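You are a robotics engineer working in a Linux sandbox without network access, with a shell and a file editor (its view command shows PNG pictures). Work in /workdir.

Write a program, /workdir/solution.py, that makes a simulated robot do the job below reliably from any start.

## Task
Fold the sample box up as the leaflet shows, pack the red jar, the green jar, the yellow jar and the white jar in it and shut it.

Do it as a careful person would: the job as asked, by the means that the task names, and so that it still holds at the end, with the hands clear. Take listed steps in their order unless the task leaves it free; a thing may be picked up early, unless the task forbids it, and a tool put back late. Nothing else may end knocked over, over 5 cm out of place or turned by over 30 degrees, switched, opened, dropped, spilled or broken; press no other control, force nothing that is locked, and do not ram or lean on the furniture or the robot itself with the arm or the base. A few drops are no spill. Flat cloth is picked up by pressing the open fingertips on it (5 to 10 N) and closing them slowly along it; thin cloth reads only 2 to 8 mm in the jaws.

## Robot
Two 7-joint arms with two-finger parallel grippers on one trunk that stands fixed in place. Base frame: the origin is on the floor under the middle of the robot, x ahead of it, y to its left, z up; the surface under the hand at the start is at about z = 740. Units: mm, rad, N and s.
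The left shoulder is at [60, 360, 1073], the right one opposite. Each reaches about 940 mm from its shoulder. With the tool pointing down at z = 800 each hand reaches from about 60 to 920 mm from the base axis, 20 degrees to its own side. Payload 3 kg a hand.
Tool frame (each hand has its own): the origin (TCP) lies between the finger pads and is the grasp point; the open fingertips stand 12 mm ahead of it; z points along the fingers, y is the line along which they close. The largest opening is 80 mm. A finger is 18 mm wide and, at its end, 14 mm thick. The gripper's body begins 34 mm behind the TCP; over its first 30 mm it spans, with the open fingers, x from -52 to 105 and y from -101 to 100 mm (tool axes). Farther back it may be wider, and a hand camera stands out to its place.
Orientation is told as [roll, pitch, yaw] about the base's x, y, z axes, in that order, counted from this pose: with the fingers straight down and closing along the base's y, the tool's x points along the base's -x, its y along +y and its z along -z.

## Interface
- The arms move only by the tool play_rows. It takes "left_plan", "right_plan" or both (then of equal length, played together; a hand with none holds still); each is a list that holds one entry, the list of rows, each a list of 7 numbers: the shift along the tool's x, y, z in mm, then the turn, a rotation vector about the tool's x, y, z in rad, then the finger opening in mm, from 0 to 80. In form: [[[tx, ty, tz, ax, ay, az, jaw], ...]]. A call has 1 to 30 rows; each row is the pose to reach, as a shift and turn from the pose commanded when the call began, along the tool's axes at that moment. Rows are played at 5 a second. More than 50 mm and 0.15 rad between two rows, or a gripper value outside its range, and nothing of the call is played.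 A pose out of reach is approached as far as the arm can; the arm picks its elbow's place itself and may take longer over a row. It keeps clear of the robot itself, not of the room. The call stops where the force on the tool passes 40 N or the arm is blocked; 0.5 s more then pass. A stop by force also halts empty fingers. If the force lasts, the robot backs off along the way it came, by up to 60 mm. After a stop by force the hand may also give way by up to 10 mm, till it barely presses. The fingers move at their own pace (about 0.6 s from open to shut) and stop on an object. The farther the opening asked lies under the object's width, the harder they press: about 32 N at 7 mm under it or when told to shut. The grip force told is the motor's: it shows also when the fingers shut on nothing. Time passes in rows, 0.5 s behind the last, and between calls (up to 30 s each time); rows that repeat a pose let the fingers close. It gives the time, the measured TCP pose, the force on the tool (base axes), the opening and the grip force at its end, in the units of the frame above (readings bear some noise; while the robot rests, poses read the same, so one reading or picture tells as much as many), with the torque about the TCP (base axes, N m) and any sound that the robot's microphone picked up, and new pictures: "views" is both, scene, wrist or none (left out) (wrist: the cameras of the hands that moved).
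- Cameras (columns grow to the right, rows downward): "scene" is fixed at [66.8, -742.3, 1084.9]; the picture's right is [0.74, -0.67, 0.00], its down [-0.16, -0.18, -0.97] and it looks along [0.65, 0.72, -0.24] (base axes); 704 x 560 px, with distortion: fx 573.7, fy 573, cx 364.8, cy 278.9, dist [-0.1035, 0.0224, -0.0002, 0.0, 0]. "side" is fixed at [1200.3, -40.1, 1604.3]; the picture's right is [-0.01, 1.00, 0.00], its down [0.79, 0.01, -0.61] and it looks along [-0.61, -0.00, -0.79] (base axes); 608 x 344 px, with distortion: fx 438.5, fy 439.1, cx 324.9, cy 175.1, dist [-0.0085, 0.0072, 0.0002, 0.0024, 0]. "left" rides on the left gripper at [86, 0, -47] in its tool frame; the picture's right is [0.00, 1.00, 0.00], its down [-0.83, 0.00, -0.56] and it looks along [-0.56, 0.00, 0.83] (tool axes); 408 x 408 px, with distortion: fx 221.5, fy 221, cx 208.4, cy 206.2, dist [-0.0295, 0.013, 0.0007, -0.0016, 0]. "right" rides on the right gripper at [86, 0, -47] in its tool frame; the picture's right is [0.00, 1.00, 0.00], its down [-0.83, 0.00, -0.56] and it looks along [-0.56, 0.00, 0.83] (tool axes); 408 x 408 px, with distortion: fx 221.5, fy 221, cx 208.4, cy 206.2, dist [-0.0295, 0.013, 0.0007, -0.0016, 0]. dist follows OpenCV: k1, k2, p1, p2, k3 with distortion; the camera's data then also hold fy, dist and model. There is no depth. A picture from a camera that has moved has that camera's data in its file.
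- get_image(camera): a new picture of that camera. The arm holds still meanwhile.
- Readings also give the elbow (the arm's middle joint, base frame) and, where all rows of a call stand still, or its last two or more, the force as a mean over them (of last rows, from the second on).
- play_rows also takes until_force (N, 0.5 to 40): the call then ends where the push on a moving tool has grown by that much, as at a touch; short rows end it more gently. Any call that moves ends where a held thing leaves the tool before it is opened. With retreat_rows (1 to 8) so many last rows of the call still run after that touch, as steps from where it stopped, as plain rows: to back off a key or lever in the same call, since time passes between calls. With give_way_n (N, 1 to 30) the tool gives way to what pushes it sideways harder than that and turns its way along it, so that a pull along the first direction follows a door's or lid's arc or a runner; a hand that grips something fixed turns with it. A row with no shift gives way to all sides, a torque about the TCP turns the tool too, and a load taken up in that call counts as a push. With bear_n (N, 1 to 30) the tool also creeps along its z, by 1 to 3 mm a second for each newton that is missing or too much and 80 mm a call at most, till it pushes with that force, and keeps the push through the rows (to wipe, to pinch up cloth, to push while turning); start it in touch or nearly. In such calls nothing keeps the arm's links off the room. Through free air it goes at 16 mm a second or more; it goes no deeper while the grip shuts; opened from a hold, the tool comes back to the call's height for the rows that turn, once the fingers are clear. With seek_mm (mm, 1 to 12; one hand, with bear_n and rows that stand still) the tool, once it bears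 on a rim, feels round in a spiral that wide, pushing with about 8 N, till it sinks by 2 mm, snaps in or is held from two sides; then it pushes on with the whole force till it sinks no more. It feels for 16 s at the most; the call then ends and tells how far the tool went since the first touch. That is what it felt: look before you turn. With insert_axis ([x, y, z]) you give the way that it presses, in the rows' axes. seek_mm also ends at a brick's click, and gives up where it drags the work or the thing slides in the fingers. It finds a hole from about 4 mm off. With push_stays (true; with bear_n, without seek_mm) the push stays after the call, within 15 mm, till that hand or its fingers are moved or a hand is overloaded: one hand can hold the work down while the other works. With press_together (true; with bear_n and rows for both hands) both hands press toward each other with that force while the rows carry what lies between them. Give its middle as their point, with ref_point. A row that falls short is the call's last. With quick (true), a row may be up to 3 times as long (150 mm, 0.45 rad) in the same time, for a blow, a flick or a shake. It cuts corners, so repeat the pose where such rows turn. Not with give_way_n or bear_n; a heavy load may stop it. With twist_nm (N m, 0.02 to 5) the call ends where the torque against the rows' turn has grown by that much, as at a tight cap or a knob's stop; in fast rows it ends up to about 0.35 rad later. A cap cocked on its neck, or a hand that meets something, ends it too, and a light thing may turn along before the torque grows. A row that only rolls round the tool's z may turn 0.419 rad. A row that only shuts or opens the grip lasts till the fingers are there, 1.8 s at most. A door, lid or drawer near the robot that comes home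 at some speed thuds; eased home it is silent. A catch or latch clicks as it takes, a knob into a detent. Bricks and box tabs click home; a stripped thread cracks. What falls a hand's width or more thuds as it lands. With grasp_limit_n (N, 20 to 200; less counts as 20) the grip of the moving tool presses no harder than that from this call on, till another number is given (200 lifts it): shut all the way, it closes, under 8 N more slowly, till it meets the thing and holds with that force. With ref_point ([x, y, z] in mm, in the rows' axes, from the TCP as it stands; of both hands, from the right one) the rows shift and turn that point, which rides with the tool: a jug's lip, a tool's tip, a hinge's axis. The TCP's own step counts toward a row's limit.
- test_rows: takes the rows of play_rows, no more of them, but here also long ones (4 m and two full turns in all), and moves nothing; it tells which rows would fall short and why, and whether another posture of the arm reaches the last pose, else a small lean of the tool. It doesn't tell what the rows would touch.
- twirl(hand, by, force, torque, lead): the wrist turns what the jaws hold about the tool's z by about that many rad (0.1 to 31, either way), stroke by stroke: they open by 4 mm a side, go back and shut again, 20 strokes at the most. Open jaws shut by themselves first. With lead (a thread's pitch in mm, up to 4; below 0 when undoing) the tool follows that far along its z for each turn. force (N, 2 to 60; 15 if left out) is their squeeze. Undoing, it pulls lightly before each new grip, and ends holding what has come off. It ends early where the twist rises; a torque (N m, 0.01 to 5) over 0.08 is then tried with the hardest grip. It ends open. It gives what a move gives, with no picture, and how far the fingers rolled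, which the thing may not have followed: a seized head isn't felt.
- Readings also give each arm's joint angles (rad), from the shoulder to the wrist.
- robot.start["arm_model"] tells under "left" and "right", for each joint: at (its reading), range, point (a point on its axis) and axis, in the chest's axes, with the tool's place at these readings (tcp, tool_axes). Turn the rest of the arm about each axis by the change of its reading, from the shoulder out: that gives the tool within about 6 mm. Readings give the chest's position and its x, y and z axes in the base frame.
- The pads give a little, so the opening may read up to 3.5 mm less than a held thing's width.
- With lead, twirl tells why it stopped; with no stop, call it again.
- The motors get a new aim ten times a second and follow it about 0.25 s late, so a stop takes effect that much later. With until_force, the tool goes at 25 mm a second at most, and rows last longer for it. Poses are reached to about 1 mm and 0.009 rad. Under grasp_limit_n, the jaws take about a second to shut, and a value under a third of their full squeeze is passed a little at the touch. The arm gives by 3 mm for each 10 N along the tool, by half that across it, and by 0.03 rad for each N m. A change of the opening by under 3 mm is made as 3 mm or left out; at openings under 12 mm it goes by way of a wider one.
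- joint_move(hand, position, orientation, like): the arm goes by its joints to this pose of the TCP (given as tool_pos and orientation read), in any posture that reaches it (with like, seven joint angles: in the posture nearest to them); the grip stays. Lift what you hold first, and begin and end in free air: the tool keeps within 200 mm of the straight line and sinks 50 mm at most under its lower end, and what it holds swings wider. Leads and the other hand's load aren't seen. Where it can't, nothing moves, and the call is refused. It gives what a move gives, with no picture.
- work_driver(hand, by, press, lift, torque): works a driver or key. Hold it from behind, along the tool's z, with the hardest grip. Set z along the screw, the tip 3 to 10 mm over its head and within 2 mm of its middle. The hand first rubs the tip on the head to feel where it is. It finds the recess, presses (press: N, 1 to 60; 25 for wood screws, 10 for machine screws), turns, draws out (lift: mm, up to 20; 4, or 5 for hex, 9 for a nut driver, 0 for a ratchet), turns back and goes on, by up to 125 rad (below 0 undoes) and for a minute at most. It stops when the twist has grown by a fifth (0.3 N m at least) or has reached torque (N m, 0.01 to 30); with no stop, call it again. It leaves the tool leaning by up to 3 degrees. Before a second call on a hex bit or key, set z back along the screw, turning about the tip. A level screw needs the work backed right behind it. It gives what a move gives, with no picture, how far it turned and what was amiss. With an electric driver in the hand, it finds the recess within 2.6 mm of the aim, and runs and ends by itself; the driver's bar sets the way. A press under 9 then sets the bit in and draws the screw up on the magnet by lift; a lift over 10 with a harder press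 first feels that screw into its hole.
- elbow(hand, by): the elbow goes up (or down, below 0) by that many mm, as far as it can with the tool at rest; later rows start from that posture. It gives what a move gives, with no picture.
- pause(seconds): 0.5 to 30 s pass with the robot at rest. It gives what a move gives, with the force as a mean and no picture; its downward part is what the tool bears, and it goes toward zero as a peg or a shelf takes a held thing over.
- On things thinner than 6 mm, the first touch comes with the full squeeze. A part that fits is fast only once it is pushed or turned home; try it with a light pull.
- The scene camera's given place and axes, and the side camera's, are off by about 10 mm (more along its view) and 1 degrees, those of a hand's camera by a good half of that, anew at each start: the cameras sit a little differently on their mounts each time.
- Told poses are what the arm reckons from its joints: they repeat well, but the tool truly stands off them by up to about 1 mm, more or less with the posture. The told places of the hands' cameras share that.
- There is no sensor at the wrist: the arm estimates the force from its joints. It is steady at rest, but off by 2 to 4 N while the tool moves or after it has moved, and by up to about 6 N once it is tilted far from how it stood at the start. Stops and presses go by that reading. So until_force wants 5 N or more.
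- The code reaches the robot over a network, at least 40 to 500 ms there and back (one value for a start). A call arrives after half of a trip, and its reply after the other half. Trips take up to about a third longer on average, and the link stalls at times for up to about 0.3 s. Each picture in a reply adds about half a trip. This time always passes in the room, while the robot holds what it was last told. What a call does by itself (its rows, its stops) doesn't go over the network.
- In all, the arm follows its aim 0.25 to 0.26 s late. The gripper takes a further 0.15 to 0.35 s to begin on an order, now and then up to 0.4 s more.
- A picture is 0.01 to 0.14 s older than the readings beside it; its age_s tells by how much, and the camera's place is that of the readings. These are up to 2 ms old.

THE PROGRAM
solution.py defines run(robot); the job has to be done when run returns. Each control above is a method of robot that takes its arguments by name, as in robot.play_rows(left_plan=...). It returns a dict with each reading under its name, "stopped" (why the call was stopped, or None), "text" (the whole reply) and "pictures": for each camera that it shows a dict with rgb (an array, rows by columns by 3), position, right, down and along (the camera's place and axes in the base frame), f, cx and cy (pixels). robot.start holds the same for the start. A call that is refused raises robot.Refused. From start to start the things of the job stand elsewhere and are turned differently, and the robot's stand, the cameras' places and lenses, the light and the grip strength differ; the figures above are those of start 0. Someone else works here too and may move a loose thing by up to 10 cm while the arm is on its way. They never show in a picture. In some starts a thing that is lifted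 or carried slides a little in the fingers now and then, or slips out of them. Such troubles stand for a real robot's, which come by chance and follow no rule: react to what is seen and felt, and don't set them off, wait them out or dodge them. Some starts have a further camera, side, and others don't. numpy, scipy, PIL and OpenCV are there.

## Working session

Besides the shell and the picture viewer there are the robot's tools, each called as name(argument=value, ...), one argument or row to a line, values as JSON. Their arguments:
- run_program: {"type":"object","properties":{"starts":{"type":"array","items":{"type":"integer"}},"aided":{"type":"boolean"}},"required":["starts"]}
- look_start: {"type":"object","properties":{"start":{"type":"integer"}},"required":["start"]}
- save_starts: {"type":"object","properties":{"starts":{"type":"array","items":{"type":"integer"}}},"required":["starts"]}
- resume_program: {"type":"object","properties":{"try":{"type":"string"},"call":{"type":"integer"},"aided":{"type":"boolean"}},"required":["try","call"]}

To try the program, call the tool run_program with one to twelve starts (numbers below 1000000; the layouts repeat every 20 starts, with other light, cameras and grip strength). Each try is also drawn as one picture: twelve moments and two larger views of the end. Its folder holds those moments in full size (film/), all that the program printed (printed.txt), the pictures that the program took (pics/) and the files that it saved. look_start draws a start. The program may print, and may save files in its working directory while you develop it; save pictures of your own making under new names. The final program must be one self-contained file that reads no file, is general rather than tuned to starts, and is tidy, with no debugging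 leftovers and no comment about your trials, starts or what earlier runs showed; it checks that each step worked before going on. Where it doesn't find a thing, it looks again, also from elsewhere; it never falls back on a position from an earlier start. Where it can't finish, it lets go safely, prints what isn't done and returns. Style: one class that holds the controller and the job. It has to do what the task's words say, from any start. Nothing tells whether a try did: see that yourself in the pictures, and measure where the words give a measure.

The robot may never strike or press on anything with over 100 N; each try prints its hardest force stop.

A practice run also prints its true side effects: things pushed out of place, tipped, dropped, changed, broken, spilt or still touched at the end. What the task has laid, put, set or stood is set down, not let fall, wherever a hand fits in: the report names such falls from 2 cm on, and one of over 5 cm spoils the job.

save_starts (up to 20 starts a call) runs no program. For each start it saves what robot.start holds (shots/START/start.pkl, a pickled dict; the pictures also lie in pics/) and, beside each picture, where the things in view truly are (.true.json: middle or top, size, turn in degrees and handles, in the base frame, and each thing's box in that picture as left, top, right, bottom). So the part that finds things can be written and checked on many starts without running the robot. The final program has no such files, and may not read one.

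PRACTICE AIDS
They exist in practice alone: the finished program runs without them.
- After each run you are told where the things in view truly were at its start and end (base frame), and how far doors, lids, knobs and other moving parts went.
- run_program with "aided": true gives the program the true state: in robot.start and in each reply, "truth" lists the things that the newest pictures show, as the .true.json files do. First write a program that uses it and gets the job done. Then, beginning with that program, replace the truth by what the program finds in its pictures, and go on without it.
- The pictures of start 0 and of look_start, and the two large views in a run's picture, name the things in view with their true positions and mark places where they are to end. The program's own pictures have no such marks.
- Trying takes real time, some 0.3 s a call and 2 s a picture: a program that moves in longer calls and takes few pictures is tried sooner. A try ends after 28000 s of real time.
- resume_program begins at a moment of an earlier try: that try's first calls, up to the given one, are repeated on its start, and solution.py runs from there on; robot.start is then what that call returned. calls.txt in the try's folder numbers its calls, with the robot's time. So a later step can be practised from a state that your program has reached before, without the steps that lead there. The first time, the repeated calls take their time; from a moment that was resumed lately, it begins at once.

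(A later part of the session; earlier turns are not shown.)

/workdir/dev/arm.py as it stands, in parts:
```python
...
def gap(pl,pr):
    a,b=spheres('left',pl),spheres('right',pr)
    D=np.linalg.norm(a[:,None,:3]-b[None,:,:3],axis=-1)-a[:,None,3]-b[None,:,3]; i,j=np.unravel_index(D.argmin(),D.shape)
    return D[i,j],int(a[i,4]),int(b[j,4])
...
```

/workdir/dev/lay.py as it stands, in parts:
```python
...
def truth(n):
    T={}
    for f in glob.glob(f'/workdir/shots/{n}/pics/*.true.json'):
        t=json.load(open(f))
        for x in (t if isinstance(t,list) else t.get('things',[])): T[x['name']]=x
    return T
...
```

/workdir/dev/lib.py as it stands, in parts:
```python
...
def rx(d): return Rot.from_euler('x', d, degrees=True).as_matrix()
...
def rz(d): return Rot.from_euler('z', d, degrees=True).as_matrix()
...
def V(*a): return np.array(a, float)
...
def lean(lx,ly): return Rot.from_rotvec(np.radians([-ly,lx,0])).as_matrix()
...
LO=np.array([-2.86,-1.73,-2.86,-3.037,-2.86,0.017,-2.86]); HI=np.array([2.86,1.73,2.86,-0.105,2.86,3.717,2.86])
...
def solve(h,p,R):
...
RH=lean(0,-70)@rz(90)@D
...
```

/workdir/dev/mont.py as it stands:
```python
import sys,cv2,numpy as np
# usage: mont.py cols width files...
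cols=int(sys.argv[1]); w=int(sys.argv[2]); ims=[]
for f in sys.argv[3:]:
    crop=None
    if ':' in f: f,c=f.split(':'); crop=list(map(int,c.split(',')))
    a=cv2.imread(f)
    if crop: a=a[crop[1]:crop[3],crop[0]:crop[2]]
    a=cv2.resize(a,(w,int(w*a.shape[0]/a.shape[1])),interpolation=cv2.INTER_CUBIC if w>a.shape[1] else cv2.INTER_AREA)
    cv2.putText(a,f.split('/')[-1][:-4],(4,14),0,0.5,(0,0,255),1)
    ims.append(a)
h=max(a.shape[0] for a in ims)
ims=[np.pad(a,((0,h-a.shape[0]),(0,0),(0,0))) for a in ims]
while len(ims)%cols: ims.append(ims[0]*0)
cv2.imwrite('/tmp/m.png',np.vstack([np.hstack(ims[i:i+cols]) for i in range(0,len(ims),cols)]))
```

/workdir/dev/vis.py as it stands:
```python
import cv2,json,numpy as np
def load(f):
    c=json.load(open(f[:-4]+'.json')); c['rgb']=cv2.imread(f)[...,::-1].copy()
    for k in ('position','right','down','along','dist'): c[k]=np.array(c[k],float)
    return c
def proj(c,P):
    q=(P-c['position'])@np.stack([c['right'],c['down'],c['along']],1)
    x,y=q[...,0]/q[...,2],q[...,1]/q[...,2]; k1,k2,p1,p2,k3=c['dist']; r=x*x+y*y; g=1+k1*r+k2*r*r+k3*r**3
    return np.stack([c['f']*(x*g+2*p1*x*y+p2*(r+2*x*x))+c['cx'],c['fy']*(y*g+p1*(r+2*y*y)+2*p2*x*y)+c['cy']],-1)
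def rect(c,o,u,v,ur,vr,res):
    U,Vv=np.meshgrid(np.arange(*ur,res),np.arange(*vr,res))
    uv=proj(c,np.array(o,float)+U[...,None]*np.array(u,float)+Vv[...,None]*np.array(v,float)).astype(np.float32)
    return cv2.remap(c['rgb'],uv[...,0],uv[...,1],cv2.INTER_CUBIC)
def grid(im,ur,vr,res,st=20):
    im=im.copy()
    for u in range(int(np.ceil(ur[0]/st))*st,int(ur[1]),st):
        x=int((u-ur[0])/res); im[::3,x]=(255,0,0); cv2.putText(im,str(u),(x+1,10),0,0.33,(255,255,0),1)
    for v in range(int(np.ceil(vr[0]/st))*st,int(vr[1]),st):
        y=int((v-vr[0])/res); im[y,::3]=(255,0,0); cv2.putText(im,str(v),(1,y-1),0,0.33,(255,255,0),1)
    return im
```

run_program(
  starts=[4,10,15],
  aided=true,
)

```text
start 4: the program ran to its end; ended at 48 s after 21 calls; force stops 1, the hardest at 40 N; side effects: sample box front is still touched; sample box lid is still touched; picture: runs/039_start4/film.png
truly, at the start (base frame, mm): sample box middle [493.0, -123.0, 741.0], turned -171.0 degrees; red jar middle [601.0, 144.0, 755.0], turned 68.0 degrees; sample box inside top [493.0, -124.0, 743.0], turned -171.0 degrees; green jar middle [733.0, 152.0, 755.0], turned -144.0 degrees; yellow jar middle [458.0, 145.0, 755.0], turned -33.0 degrees; white jar middle [527.0, 349.0, 755.0], turned -173.0 degrees; sample box back wall middle [509.0, -225.0, 741.0], turned to -0.0 degrees (shut 90.0, open 0.0); sample box left side middle [605.0, -105.0, 741.0], turned to -0.0 degrees (shut 90.0, open 0.0); sample box right side middle [381.0, -140.0, 741.0], turned to 0.0 degrees (shut 90.0, open 0.0); sample box left back ear middle [620.0, -207.0, 741.0], turned to 0.0 degrees (shut 90.0, open 0.0); sample box front wall middle [477.0, -21.0, 741.0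], turned to -0.0 degrees (shut 90.0, open 0.0); sample box right back ear middle [397.0, -241.0, 741.0], turned to 0.0 degrees (shut 90.0, open 0.0); sample box wall top middle [473.0, 9.0, 741.0], turned to -0.0 degrees (shut 90.0, open 0.0); sample box lid middle [524.0, -322.0, 741.0], turned to 0.0 degrees (shut 90.0, open 0.0); sample box left front ear middle [589.0, -4.0, 741.0], turned to -0.0 degrees (shut 90.0, open 0.0); sample box right front ear middle [366.0, -39.0, 741.0], turned to -0.0 degrees (shut 90.0, open 0.0)
truly, at the end (base frame, mm): sample box middle [494.0, -125.0, 742.0], turned -171.0 degrees; red jar middle [601.0, 144.0, 755.0], turned 68.0 degrees; sample box inside top [494.0, -127.0, 743.0], turned -171.0 degrees; green jar middle [733.0, 152.0, 755.0], turned -144.0 degrees; yellow jar middle [458.0, 145.0, 755.0], turned -33.0 degrees; white jar middle [527.0, 349.0, 755.0], turned -173.0 degrees; sample box front wall middle [477.0, -23.0, 741.0], turned to 0.0 degrees (shut 90.0, open 0.0); sample box lid middle [526.0, -324.0, 741.0], turned to 0.1 degrees (shut 90.0, open 0.0); sample box wall top middle [472.0, 6.0, 742.0], turned to 0.4 degrees (shut 90.0, open 0.0); sample box inner wall middle [467.0, 35.0, 742.0], turned to 0.0 degrees (shut 90.0, open 0.0); sample box back wall middle [510.0, -227.0, 742.0], turned to -0.1 degrees (shut 90.0, open 0.0); sample box left lid wing middle [627.0, -311.0, 742.0], turned to 0.1 degrees (shut 90.0, open 0.0); sample box right lid wing middle [426.0, -344.0, 742.0], turned to 0.3 degrees (shut 90.0, open 0.0); sample box left front ear middle [588.0, -6.0, 742.0], turned to 0.0 degrees (shut 90.0, open 0.0); sample box right front ear middle [365.0, -42.0, 742.0], turned to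 0.1 degrees (shut 90.0, open 0.0); sample box lid flap middle [541.0, -416.0, 742.0], turned to 0.1 degrees (shut 90.0, open 0.0)
truly, parts that move: sample box back wall turns from 90 (shut) to 0 (open) degrees: -0 at the start, -0.1 to -0 on the way, -0.1 at the end; sample box left side turns from 90 (shut) to 0 (open) degrees: -0 at the start, -0 to -0 on the way, -0 at the end; sample box right side turns from 90 (shut) to 0 (open) degrees: 0 at the start, 0 to 0 on the way, 0 at the end; sample box left back ear turns from 90 (shut) to 0 (open) degrees: 0 at the start, 0 to 0 on the way, 0 at the end; sample box front wall turns from 90 (shut) to 0 (open) degrees: -0 at the start, -0 to -0 on the way, 0 at the end; sample box right back ear turns from 90 (shut) to 0 (open) degrees: 0 at the start, 0 to 0 on the way, 0 at the end; sample box wall top turns from 90 (shut) to 0 (open) degrees: -0 at the start, -0 to 0.4 on the way, 0.4 at the end; sample box lid turns from 90 (shut) to 0 (open) degrees: 0 at the start, 0 to 0.1 on the way, 0.1 at the end

start 10: the program ran to its end; ended at 88 s after 47 calls; force stops 0; side effects: none; picture: runs/039_start10/film.png
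truly, at the start (base frame, mm): sample box middle [579.0, -130.0, 741.0], turned -167.0 degrees; red jar middle [633.0, 221.0, 755.0], turned -81.0 degrees; sample box inside top [579.0, -132.0, 743.0], turned -167.0 degrees; green jar middle [644.0, 160.0, 755.0], turned -97.0 degrees; yellow jar middle [662.0, 300.0, 755.0], turned -96.0 degrees; white jar middle [518.0, 234.0, 755.0], turned -180.0 degrees; sample box back wall middle [601.0, -231.0, 741.0], turned to -0.0 degrees (shut 90.0, open 0.0); sample box left side middle [689.0, -105.0, 741.0], turned to -0.0 degrees (shut 90.0, open 0.0); sample box left back ear middle [711.0, -206.0, 741.0], turned to 0.0 degrees (shut 90.0, open 0.0); sample box front wall middle [556.0, -29.0, 741.0], turned to -0.0 degrees (shut 90.0, open 0.0); sample box right side middle [468.0, -155.0, 741.0], turned to -0.0 degrees (shut 90.0, open 0.0); sample box right back ear middle [491.0, -255.0, 741.0], turned to 0.0 degrees (shut 90.0, open 0.0); sample box left front ear middle [667.0, -5.0, 741.0], turned to -0.0 degrees (shut 90.0, open 0.0); sample box wall top middle [550.0, 0.0, 741.0], turned to -0.0 degrees (shut 90.0, open 0.0); sample box lid middle [623.0, -326.0, 741.0], turned to 0.0 degrees (shut 90.0, open 0.0); sample box left lid wing middle [723.0, -307.0, 741.0], turned to 0.0 degrees (shut 90.0, open 0.0)
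truly, at the end (base frame, mm): sample box middle [601.0, -162.0, 742.0], turned -173.0 degrees; red jar middle [633.0, 221.0, 755.0], turned -81.0 degrees; sample box inside top [601.0, -164.0, 743.0], turned -173.0 degrees; green jar middle [644.0, 160.0, 755.0], turned -97.0 degrees; yellow jar middle [662.0, 300.0, 755.0], turned -96.0 degrees; white jar middle [518.0, 234.0, 755.0], turned -180.0 degrees; sample box front wall middle [587.0, -60.0, 742.0], turned to -0.0 degrees (shut 90.0, open 0.0); sample box lid middle [627.0, -362.0, 741.0], turned to 0.0 degrees (shut 90.0, open 0.0); sample box wall top middle [584.0, -30.0, 742.0], turned to 0.4 degrees (shut 90.0, open 0.0); sample box inner wall middle [580.0, -1.0, 742.0], turned to 0.0 degrees (shut 90.0, open 0.0); sample box back wall middle [614.0, -265.0, 742.0], turned to -0.0 degrees (shut 90.0, open 0.0); sample box right lid wing middle [526.0, -378.0, 742.0], turned to 0.3 degrees (shut 90.0, open 0.0); sample box left front ear middle [700.0, -46.0, 742.0], turned to 0.1 degrees (shut 90.0, open 0.0); sample box right front ear middle [475.0, -75.0, 742.0], turned to 0.1 degrees (shut 90.0, open 0.0); sample box left lid wing middle [729.0, -352.0, 742.0], turned to 0.2 degrees (shut 90.0, open 0.0); sample box lid flap middle [639.0, -454.0, 742.0], turned to 0.2 degrees (shut 90.0, open 0.0)
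truly, parts that move: sample box back wall turns from 90 (shut) to 0 (open) degrees: -0 at the start, -0.1 to -0 on the way, -0 at the end; sample box left side turns from 90 (shut) to 0 (open) degrees: -0 at the start, -0 to -0 on the way, -0 at the end; sample box left back ear turns from 90 (shut) to 0 (open) degrees: 0 at the start, 0 to 0 on the way, 0 at the end; sample box front wall turns from 90 (shut) to 0 (open) degrees: -0 at the start, -0 to -0 on the way, -0 at the end; sample box right side turns from 90 (shut) to 0 (open) degrees: -0 at the start, -0 to -0 on the way, -0 at the end; sample box right back ear turns from 90 (shut) to 0 (open) degrees: 0 at the start, 0 to 0 on the way, 0 at the end; sample box left front ear turns from 90 (shut) to 0 (open) degrees: -0 at the start, -0 to 0.1 on the way, 0.1 at the end; sample box wall top turns from 90 (shut) to 0 (open) degrees: -0 at the start, -0 to 0.4 on the way, 0.4 at the end

start 15: the program ran to its end; ended at 97 s after 47 calls; force stops 0; side effects: none; picture: runs/039_start15/film.png
truly, at the start (base frame, mm): sample box middle [579.0, -238.0, 741.0], turned -180.0 degrees; red jar middle [521.0, 209.0, 755.0], turned 123.0 degrees; sample box inside top [579.0, -240.0, 743.0], turned -180.0 degrees; green jar middle [452.0, 32.0, 755.0], turned 45.0 degrees; yellow jar middle [689.0, 45.0, 755.0], turned -128.0 degrees; white jar middle [623.0, 246.0, 755.0], turned -38.0 degrees; sample box left side middle [692.0, -237.0, 741.0], turned to -0.0 degrees (shut 90.0, open 0.0); sample box left back ear middle [693.0, -340.0, 741.0], turned to 0.0 degrees (shut 90.0, open 0.0); sample box left front ear middle [691.0, -135.0, 741.0], turned to -0.0 degrees (shut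 90.0, open 0.0); sample box back wall middle [580.0, -341.0, 741.0], turned to -0.0 degrees (shut 90.0, open 0.0); sample box front wall middle [578.0, -135.0, 741.0], turned to -0.0 degrees (shut 90.0, open 0.0); sample box wall top middle [578.0, -105.0, 741.0], turned to -0.0 degrees (shut 90.0, open 0.0); box leaflet middle [889.0, -340.0, 873.0], turned -101.0 degrees; sample box inner wall middle [577.0, -75.0, 741.0], turned to -0.0 degrees (shut 90.0, open 0.0); sample box right side middle [466.0, -239.0, 741.0], turned to -0.0 degrees (shut 90.0, open 0.0); sample box left lid wing middle [683.0, -442.0, 741.0], turned to 0.0 degrees (shut 90.0, open 0.0)
truly, at the end (base frame, mm): sample box middle [590.0, -271.0, 741.0], turned 176.0 degrees; red jar middle [521.0, 209.0, 755.0], turned 123.0 degrees; sample box inside top [590.0, -273.0, 743.0], turned 176.0 degrees; green jar middle [452.0, 32.0, 755.0], turned 45.0 degrees; yellow jar middle [689.0, 45.0, 755.0], turned -128.0 degrees; white jar middle [623.0, 246.0, 755.0], turned -38.0 degrees; sample box front wall middle [598.0, -168.0, 741.0], turned to -0.0 degrees (shut 90.0, open 0.0); sample box lid middle [575.0, -472.0, 741.0], turned to -0.0 degrees (shut 90.0, open 0.0); sample box wall top middle [600.0, -138.0, 742.0], turned to 0.5 degrees (shut 90.0, open 0.0); sample box inner wall middle [603.0, -109.0, 742.0], turned to 0.0 degrees (shut 90.0, open 0.0); sample box back wall middle [582.0, -374.0, 741.0], turned to -0.0 degrees (shut 90.0, open 0.0); sample box right lid wing middle [473.0, -467.0, 742.0], turned to 0.3 degrees (shut 90.0, open 0.0); sample box left front ear middle [711.0, -177.0, 742.0], turned to 0.1 degrees (shut 90.0, open 0.0); sample box left lid wing middle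 [677.0, -483.0, 742.0], turned to 0.2 degrees (shut 90.0, open 0.0); sample box right front ear middle [485.0, -160.0, 742.0], turned to 0.1 degrees (shut 90.0, open 0.0); sample box lid flap middle [568.0, -565.0, 742.0], turned to 0.3 degrees (shut 90.0, open 0.0)
truly, parts that move: sample box left side turns from 90 (shut) to 0 (open) degrees: -0 at the start, -0 to -0 on the way, -0 at the end; sample box left back ear turns from 90 (shut) to 0 (open) degrees: 0 at the start, 0 to 0 on the way, 0 at the end; sample box left front ear turns from 90 (shut) to 0 (open) degrees: -0 at the start, -0 to 0.1 on the way, 0.1 at the end; sample box back wall turns from 90 (shut) to 0 (open) degrees: -0 at the start, -0.1 to -0 on the way, -0 at the end; sample box front wall turns from 90 (shut) to 0 (open) degrees: -0 at the start, -0 to -0 on the way, -0 at the end; sample box wall top turns from 90 (shut) to 0 (open) degrees: -0 at the start, -0 to 0.5 on the way, 0.5 at the end; sample box inner wall turns from 90 (shut) to 0 (open) degrees: -0 at the start, -0 to -0 on the way, 0 at the end; sample box right side turns from 90 (shut) to 0 (open) degrees: -0 at the start, -0 to -0 on the way, -0 at the end
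```

```bash
cd /workdir; for d in $(ls -d runs/* | tail -3); do echo $d; cat $d/log.txt; done
```

```text
runs/039_start10
2 6 80 [30.  0.  0.] moved (23,1,0) 0.0 ['(0,-2,5)', '(3,-0,4)', '(-2,-1,5)', '(-1,1,5)']
5 6 80 [-30.   0.   0.] moved (-26,2,0) 0.0 ['(0,-5,12)', '(6,-1,12)', '(3,-0,11)', '(6,2,13)']
  SHORT left [ 0.3 -0.3  8.3] []
  SHORT left [4.5 0.4 8.5] []
  SHORT right [4.  0.3 7.5] []
8 6 80 [30.  0.  0.] moved (24,1,0) 0.0 ['(3,-5,17)', '(8,-2,19)', '(-8,-3,15)', '(-4,1,14)']
5 15 80 [-30.   0.   0.] moved (-26,2,0) 0.0 ['(1,-3,11)', '(5,0,12)', '(4,-0,11)', '(6,1,12)']
5 2 80 [30.  0.  0.] moved (25,0,0) 0.0 ['(2,-3,10)', '(6,-2,12)', '(-5,-2,10)', '(-1,1,11)']
5 6 0 [-30.   0.   0.] moved (-28,1,0) 0.0 ['(3,-6,13)', '(6,-1,12)', '(4,-1,11)', '(6,2,13)']
5 6 80 [ 0. 30.  0.] moved (-1,28,0) 0.0 ['(2,-4,14)', '(7,-1,11)', '(-1,-6,13)', '(2,-4,13)']
5 6 80 [ 0.  0. -8.] moved (-1,0,0) -6.0 ['(3,-3,13)', '(5,-1,14)', '(3,-0,11)', '(-4,2,11)']
68.9643304347992 87.9
runs/039_start15
2 6 80 [30.  0.  0.] moved (24,1,0) 0.0 ['(2,-1,5)', '(-1,-1,6)', '(-2,-0,6)', '(-3,0,6)']
5 6 80 [-30.   0.   0.] moved (-28,1,0) 0.0 ['(4,-3,11)', '(4,-1,13)', '(3,-2,11)', '(6,1,13)']
  SHORT left [ 0.2 -0.1  8.7] []
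  SHORT left [4.9 0.  8.5] []
  SHORT right [ 4.7 -1.   8. ] []
8 6 80 [30.  0.  0.] moved (24,1,0) 0.0 ['(6,-5,18)', '(4,-2,20)', '(-6,-1,13)', '(-6,1,17)']
5 15 80 [-30.   0.   0.] moved (-24,1,0) 0.0 ['(2,-4,12)', '(4,-0,13)', '(7,0,10)', '(5,-0,13)']
5 2 80 [30.  0.  0.] moved (25,1,0) 0.0 ['(4,-2,11)', '(4,-2,13)', '(-3,-2,9)', '(-5,-1,10)']
5 6 0 [-30.   0.   0.] moved (-29,1,0) 0.0 ['(5,-6,12)', '(4,-1,13)', '(7,-1,10)', '(6,-1,14)']
5 6 80 [ 0. 30.  0.] moved (-2,27,0) 0.0 ['(5,-3,9)', '(4,-1,15)', '(0,-5,10)', '(-0,-5,14)']
5 6 80 [ 0.  0. -8.] moved (-1,1,0) 355.0 ['(2,-0,10)', '(6,-2,15)', '(6,-1,11)', '(-6,3,12)']
73.00597667694092 97.0
runs/039_start4
2 6 80 [30.  0.  0.] moved (21,1,0) 0.0 ['(1,-0,4)', '(0,0,4)', '(-3,1,4)', '(-2,-0,7)']
5 6 80 [-30.   0.   0.] moved (-27,1,0) 0.0 ['(2,-0,9)', '(5,2,14)', '(4,0,7)', '(8,3,14)']
  stopped: stopped in row 4 (right hand): the force on the tool passed its limit at 40 N (the readings are from after the
```

```bash
cd /workdir; ls runs/039_start10/pics | tr '\n' ' '; python3 dev/mont.py 8 240 $(for s in 4 10 15; do ls runs/039_start$s/pics/*_{left,right}.png | sort | grep -v 000_ | head -8; done)
```

```text
000_left.json 000_left.png 000_right.json 000_right.png 000_scene.json 000_scene.png 000_side.json 000_side.png 001_left.json 001_left.png 001_right.json 001_right.png 002_left.json 002_left.png 002_right.json 002_right.png 003_right.json 003_right.png 005_right.json 005_right.png 008_left.json 008_left.png 009_left.json 009_left.png 016_left.json 016_left.png 016_right.json 016_right.png 022_left.json 022_left.png 022_right.json 022_right.png 029_left.json 029_left.png 029_right.json 029_right.png 035_left.json 035_left.png 035_right.json 035_right.png 042_left.json 042_left.png 042_right.json 042_right.png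 048_left.json 048_left.png 048_right.json 048_right.png 054_left.json 054_left.png 054_right.json 054_right.png 061_left.json 061_left.png 061_right.json 061_right.png 
```

View /tmp/m.png

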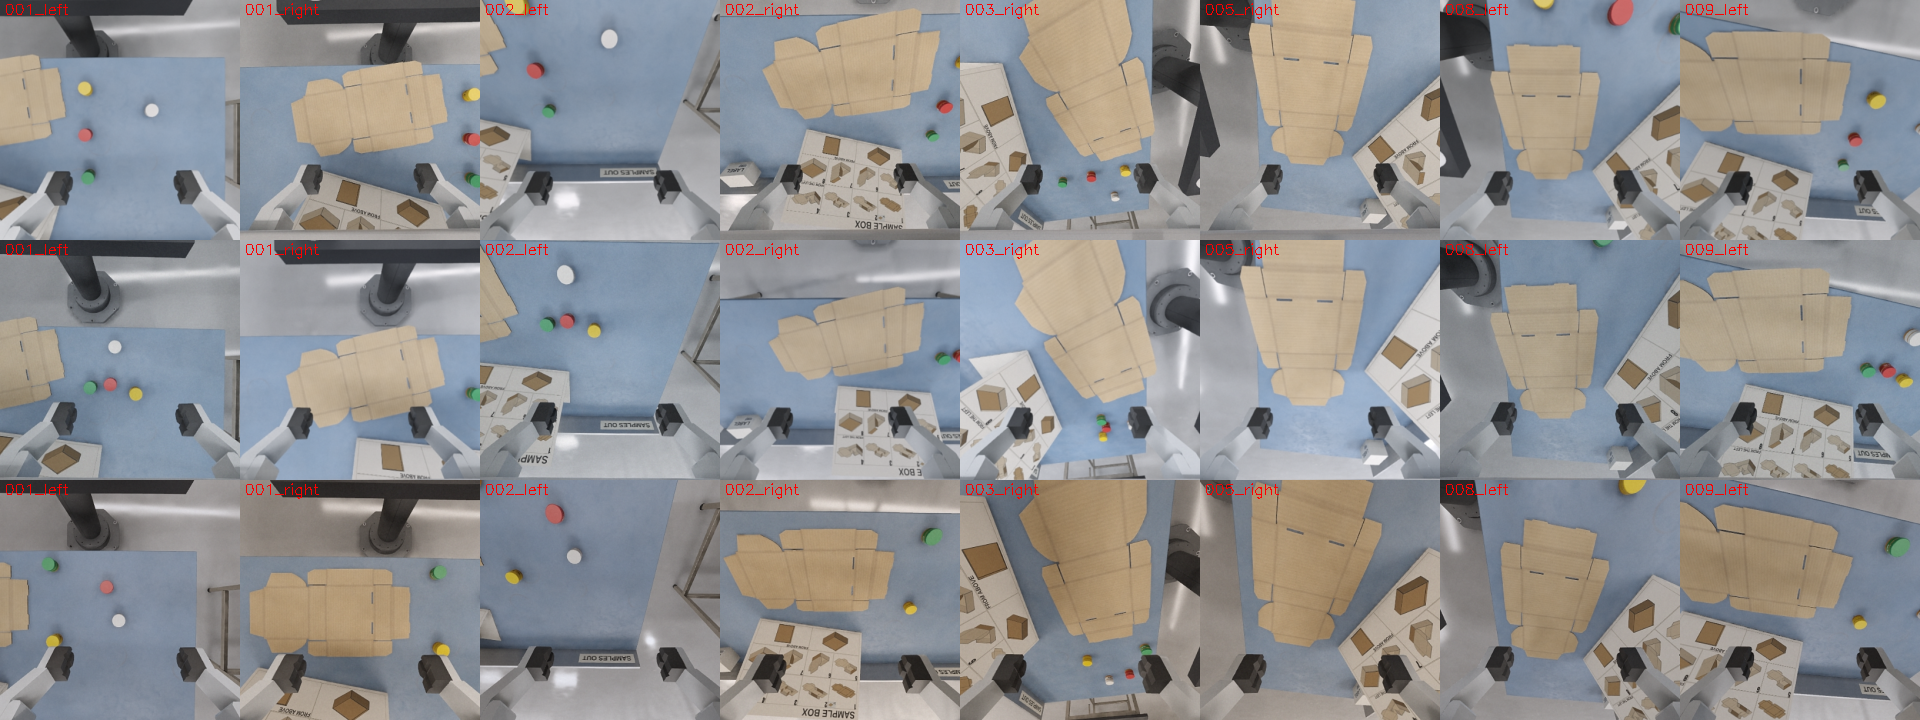

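```bash
cd /workdir; ls runs/002_start2/pics/*.png runs/003*/pics/*.png | tr '\n' ' '; python3 - <<'E'
import sys; sys.path.insert(0,'dev')
from vis import *
import glob
a=np.radians(-100); u=np.array([np.cos(a),np.sin(a),0]); n=np.array([-np.sin(a),np.cos(a),0])
o=np.array([766,-203,742])-n*92; v=n*0.5+np.array([0,0,0.866])
ims=[]
for f in ('006','007'):
    for g in glob.glob(f'runs/002_start2/pics/{f}_right.png'):
        ims.append(rect(load(g),o+v*305,u,-v,(-215,215),(0,310),0.5))
cv2.imwrite('/tmp/m.png',np.hstack(ims)[...,::-1])
E
```

```text
runs/002_start2/pics/000_left.png runs/002_start2/pics/000_right.png runs/002_start2/pics/000_scene.png runs/002_start2/pics/000_side.png runs/002_start2/pics/001_right.png runs/002_start2/pics/002_right.png runs/002_start2/pics/003_right.png runs/002_start2/pics/005_right.png runs/002_start2/pics/006_right.png runs/002_start2/pics/007_right.png runs/002_start2/pics/010_left.png runs/002_start2/pics/010_right.png runs/002_start2/pics/010_scene.png runs/002_start2/pics/012_right.png runs/002_start2/pics/015_right.png runs/003_start2/pics/000_left.png runs/003_start2/pics/000_right.png runs/003_start2/pics/000_scene.png runs/003_start2/pics/000_side.png runs/003_start2/pics/014_side.png runs/003_start2/pics/024_side.png runs/003_start2/pics/027_side.png 
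```

View /tmp/m.png

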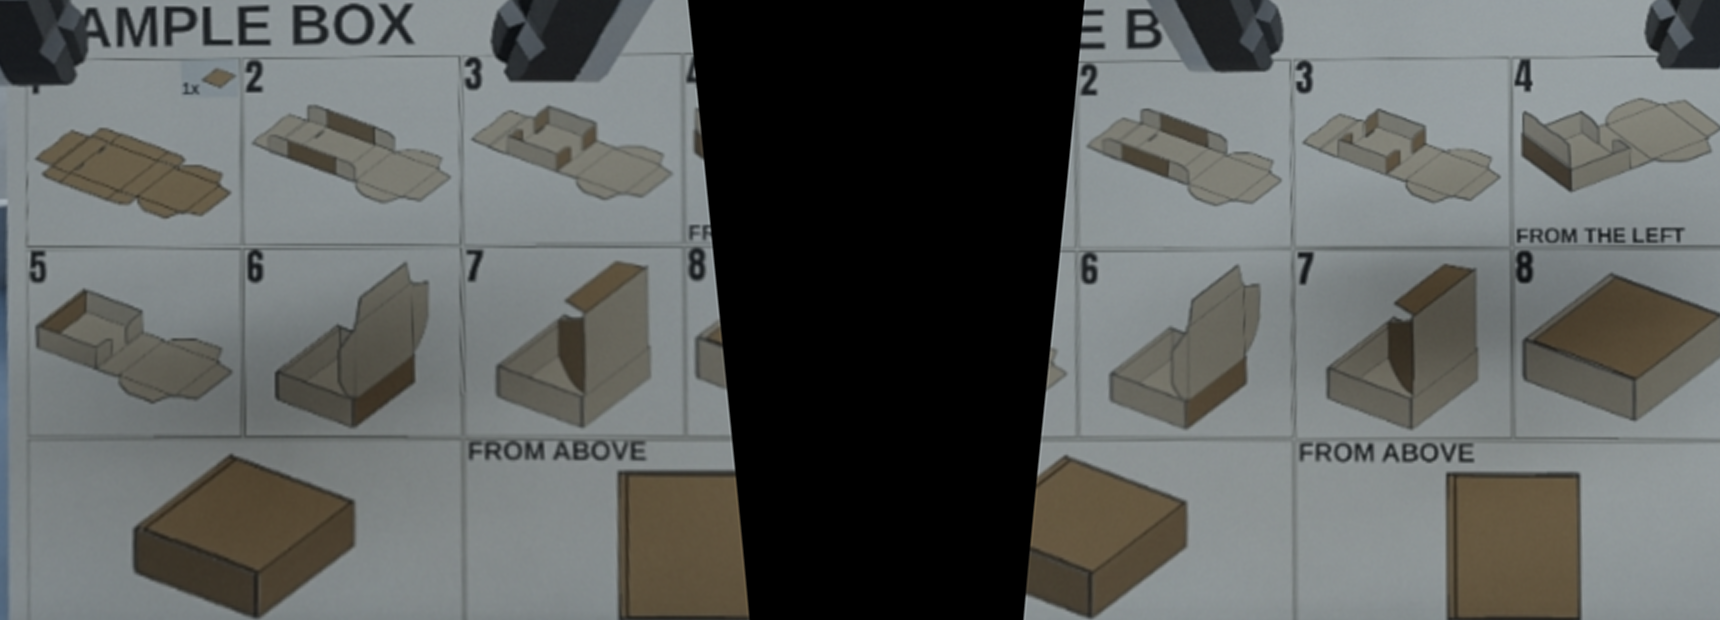

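```bash
cd /workdir; cat > dev/feas.py <<'E'
import sys; sys.path.insert(0,'/workdir/dev')
import arm
from lib import *
from multiprocessing import Pool
RR=rz(90)@D; RL=rz(-90)@D
def w(B,P,R):
    bR=rz(B[2]); return V(B[0],B[1],740)+bR@(V(*P)-R@V(0,0,12)),bR@R
ST={
 'far':[(((0,-60,3),lean(0,-14)@RL),((x,55,z),lean(0,12)@RR)) for x,z in((-162,1),(-130,45))],
 'near':[(((0,-60,3),lean(0,-14)@RL),((x,55,z),lean(0,12)@RR)) for x,z in((162,1),(130,45))]+[(((0,-165,3),lean(0,-12)@RL),((150,0,20),lean(0,12)@RR))],
 'bear':[(((0,-165,3),lean(0,-12)@RL),((s*x,y,z),lean(s*lx,ly)@D)) for s in(1,-1) for x,y,z,lx,ly in((112,112,8,17,8),(55,45,20,0,16),(112,112,80,17,8))],
 'fear':[(((s*x,-y,z),lean(s*lx,-ly)@D),((0,170,3),lean(0,12)@RR)) for s in(1,-1) for x,y,z,lx,ly in((112,112,8,17,8),(55,45,20,0,16),(112,112,80,17,8))],
 'front':[((P,D),((86.5,40,32),lean(0,30)@RR)) for P in((48,-214,1),(0,-62,61),(0,-73,25))],
 'fwing':[(((0,152,3),lean(0,-18)@RL),(P,R)) for P,R in(((-150,243,1),lean(0,20)@RR),((-60,243,17),lean(0,20)@RR),((0,340,1),D),((0,255,30),lean(0,20)@RR))],
 'nwing':[(((0,152,3),lean(0,-18)@RL),(P,R)) for P,R in(((150,243,1),lean(0,20)@RR),((120,243,80),lean(0,20)@RR),((60,243,17),lean(0,20)@RR))],
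 'close':[(((0,-70,56),RH),(P,R)) for P,R in(((0,280,22),rx(-20)@D),((0,120,190),rx(55)@D),((0,310,70),lean(0,48)@D),((0,80,175),lean(0,55)@D),((0,45,65),lean(0,60)@D),((0,38,44),lean(0,9)@D))],
}
def margin(q): return min((q-LO).min(),(HI-q).min())
def ev(a):
    st,B=a; g=1e9; ml=mr=9
    for L,R in ST[st]:
        ql,el=solve('left',*w(B,*L)); qr,er=solve('right',*w(B,*R))
        ml=min(ml,margin(ql) if el<1 else -1); mr=min(mr,margin(qr) if er<1 else -1)
        if ql[3]>-0.75: ml=min(ml,0)
        if qr[3]>-0.75: mr=min(mr,0)
        g=min(g,arm.gap(ql,qr)[0])
    return '%4.0f%s%s'%(g,'L' if ml<0.03 else 'l' if ml<0.12 else ' ','R' if mr<0.03 else 'r' if mr<0.12 else ' ')
if __name__=='__main__':
    Y=(50,0,-50,-100,-150,-200,-250,-300); X=(400,440,480,520,560,600)
    with Pool(2) as p:
        for a in range(0,len(ST),2):
            S=list(ST)[a:a+2]; print(S,Y)
            for x in X: print(x,' | '.join(''.join(p.map(ev,[(s,(x,y,180)) for y in Y])) for s in S))
E
time python3 dev/feas.py
```

```text
['far', 'near'] (50, 0, -50, -100, -150, -200, -250, -300)
400   17    59l   56    51    49    50    52    55   |   81    10l   -0    17    43 r  56 R  65 r  71 r
440   63L   63    58    53    50    49    51    53   |   57L   26    12l   20    41    53 r  59 r  59 R
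480   68    64    60    54    51    50    50    51   |   70l   42l   27    28    40    50    57    58 r
520   71    65    61    56    52    50    49    50   |   81l   60    44    39    44    53    56    60  
560   73    67    62    57    53    51    50    50   |   81    77    61    53    53    57    63    64  
600   74    68    64    59    54    52    50    49   |   81    81    78    69    65    66    70    74  
['bear', 'fear'] (50, 0, -50, -100, -150, -200, -250, -300)
400  103   103 R  78 r  86 R 103 R 103 R 103 R 103 R |   70l   71L   74    71    70    70    70    70  
440  103   103 r  79lr  93 R 103 R 103 r 103 r 103 r |   70l   70l   71    75    73    71    71    71  
480  103l   89lr  92 r 102 R 103 R 103   103   103 R |   77l   72l   70    70    72    74    75    74  
520  103l  103   103 r 103 r 103 R 103 R 103 r 103   |   83l   76    71    70    70    71    72    73L 
560  103   103   103   103   103   103   103   103   |   88    80    75    72    70    70L   70L   71L 
600  103   103   103   103   103   103   103   103   |   92    84    78    74    72L   70L   70L   70L 
['front', 'fwing'] (50, 0, -50, -100, -150, -200, -250, -300)
400   21l   21    21    21    21    21    21 r  21 r |   47    47    47    47    47    47    45    81L 
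440   21    21    21    21    21    21    21    21   |   47    47    47    47    47    47    49L  149L 
480   21    21    21    21    21    21    21    21   |   45    46    47    47    47    47    79L  180L 
520   21    21    21    21    21    21    21    21   |   45    45    45    47    47    48L   95L  107L 
560   21    21    21    21    21    21    21    21   |   46    45    45    45    46    84L  116L  149L 
600   21    21    21    21    21    21    21    21L  |   47    46    45    45    59L  172L  284L  179L 
['nwing', 'close'] (50, 0, -50, -100, -150, -200, -250, -300)
400   42 R  46 r  48 r  49 r  49 r  49 r  48 r  87L  |   39    39    39    39    39    39    39    39  
440   40 r  45 R  45    46 r  46 R  46 r  47L  149L  |   39    39    39    39    39    39    39    39  
480   41    46    45 r  45 r  45 r  45    73L  180L  |   39    39    39    39    39    39    39    39  
520   44    49    47    46    46    46L   83L  101L  |   39    39    39    39    39    39    39    39  
560   48    52    51    49    48    72L  101L  139L  |   39    39    39    39    39    39    39    39  
600   53    53    53    53    58L  160L  284L  173L  |   39    39    39    39    39    39    39    39  
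real	0m13.225s
user	0m22.939s
sys	0m0.146s
```

```bash
cd /workdir; python3 - <<'E'
import sys; sys.path.insert(0,'dev')
from lay import *
np.set_printoptions(precision=2,suppress=True,linewidth=200)
for n in range(20):
    T=truth(n); b=T['sample box']; a=np.radians(b['yaw']); R=np.array([[np.cos(a),-np.sin(a)],[np.sin(a),np.cos(a)]])
    o=str(n)
    for h in ('right','left'):
        c=load(f'shots/{n}/pics/000_{h}.png'); im=cv2.GaussianBlur(c['rgb'].astype(np.float32),(0,0),0.8)
        w=(im[...,0]-im[...,2])/(im.sum(-1)+1)
        def samp(P):
            q=P-c['position']; ok=q@c['along']>0.6*np.linalg.norm(q,axis=1); uv=proj(c,P[ok]).round().astype(int)
            k=(uv>=0).all(1)&(uv[:,0]<408)&(uv[:,1]<270); return w[uv[k,1],uv[k,0]],im[uv[k,1],uv[k,0]].mean(-1)
        g=np.random.rand(3000,2)*[140,440]-[70,170]; wc,vc=samp(np.c_[g@R.T+b['centre'][:2],np.full(3000,743)])
        g=np.random.rand(9000,2)*[200,900]+[470,-550]; l=(g-b['centre'][:2])@R; k=(l[:,1]>335)|(l[:,1]<-210)|(l[:,0]>160); wt,vt=samp(np.c_[g[k],np.full(k.sum(),740)])
        gr=np.median(np.r_[w[350:365,20:40].ravel(),w[350:365,375:395].ravel()])
        o+=f" | {h[0]} card {np.percentile(wc,[3,50]) if len(wc)>20 else '     -     '} v{np.median(vc) if len(wc)>20 else 0:3.0f} tab {np.percentile(wt,[10,50,85])} v{np.median(vt):3.0f} grey {gr:5.2f}"
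    print(o)
E
```

```text
0 | r card [0.1  0.11] v157 tab [-0.07 -0.07 -0.06] v154 grey  0.01 | l card [0.08 0.09] v181 tab [-0.07 -0.07 -0.07] v167 grey -0.00
1 | r card [0.1  0.11] v141 tab [-0.09 -0.08 -0.07] v130 grey  0.02 | l card      -      v  0 tab [-0.06 -0.05 -0.05] v136 grey  0.02
2 | r card [0.05 0.06] v140 tab [-0.13 -0.13 -0.12] v129 grey -0.05 | l card      -      v  0 tab [-0.1  -0.09 -0.08] v155 grey -0.02
3 | r card [0.04 0.09] v157 tab [-0.09 -0.08 -0.08] v148 grey -0.00 | l card [0.1 0.1] v139 tab [-0.08 -0.07 -0.06] v124 grey  0.00
4 | r card [0.1  0.11] v157 tab [-0.08 -0.07 -0.06] v146 grey  0.01 | l card [0.08 0.09] v164 tab [-0.09 -0.08 -0.07] v149 grey -0.01
5 | r card [0.12 0.13] v133 tab [-0.07 -0.06 -0.05] v125 grey  0.02 | l card [0.11 0.12] v156 tab [-0.07 -0.05 -0.05] v147 grey  0.02
6 | r card [0.11 0.12] v154 tab [-0.07 -0.07 -0.06] v129 grey  0.01 | l card [0.11 0.12] v133 tab [-0.07 -0.06 -0.05] v130 grey  0.02
7 | r card [0.09 0.09] v158 tab [-0.07 -0.06 -0.05] v140 grey  0.00 | l card [0.06 0.08] v167 tab [-0.08 -0.07 -0.07] v157 grey -0.01
8 | r card [0.12 0.13] v136 tab [-0.06 -0.06 -0.05] v129 grey  0.03 | l card [0.1  0.11] v142 tab [-0.08 -0.07 -0.06] v144 grey -0.00
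9 | r card [0.07 0.07] v147 tab [-0.14 -0.12 -0.11] v134 grey -0.04 | l card [0.07 0.08] v141 tab [-0.12 -0.1  -0.09] v140 grey -0.03
10 | r card [0.07 0.08] v173 tab [-0.11 -0.1  -0.09] v162 grey -0.02 | l card [0.07 0.08] v149 tab [-0.1  -0.09 -0.08] v143 grey -0.02
11 | r card [0.11 0.12] v149 tab [-0.06 -0.05 -0.05] v145 grey  0.02 | l card [0.12 0.12] v148 tab [-0.05 -0.04 -0.04] v134 grey  0.03
12 | r card [0.13 0.14] v112 tab [-0.07 -0.06 -0.05] v111 grey  0.02 | l card [0.08 0.1 ] v156 tab [-0.09 -0.08 -0.07] v155 grey -0.01
13 | r card [0.05 0.06] v149 tab [-0.13 -0.13 -0.12] v150 grey -0.04 | l card [0.06 0.07] v133 tab [-0.12 -0.12 -0.11] v139 grey -0.05
14 | r card [0.12 0.12] v141 tab [-0.06 -0.06 -0.04] v128 grey  0.02 | l card [0.08 0.1 ] v153 tab [-0.08 -0.07 -0.06] v147 grey  0.00
15 | r card [0.13 0.14] v142 tab [-0.06 -0.06 -0.05] v127 grey  0.04 | l card      -      v  0 tab [-0.08 -0.07 -0.06] v129 grey  0.00
16 | r card [0.1  0.12] v133 tab [-0.08 -0.08 -0.07] v132 grey -0.00 | l card [0.09 0.1 ] v154 tab [-0.09 -0.08 -0.08] v142 grey -0.01
17 | r card [0.08 0.08] v150 tab [-0.1  -0.09 -0.08] v137 grey -0.01 | l card      -      v  0 tab [-0.1  -0.09 -0.08] v149 grey -0.02
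18 | r card [0.11 0.12] v172 tab [-0.05 -0.05 -0.05] v160 grey  0.02 | l card      -      v  0 tab [-0.06 -0.05 -0.05] v135 grey  0.02
19 | r card [0.1  0.11] v152 tab [-0.09 -0.07 -0.07] v143 grey  0.01 | l card [0.09 0.09] v159 tab [-0.09 -0.08 -0.07] v139 grey -0.01
```

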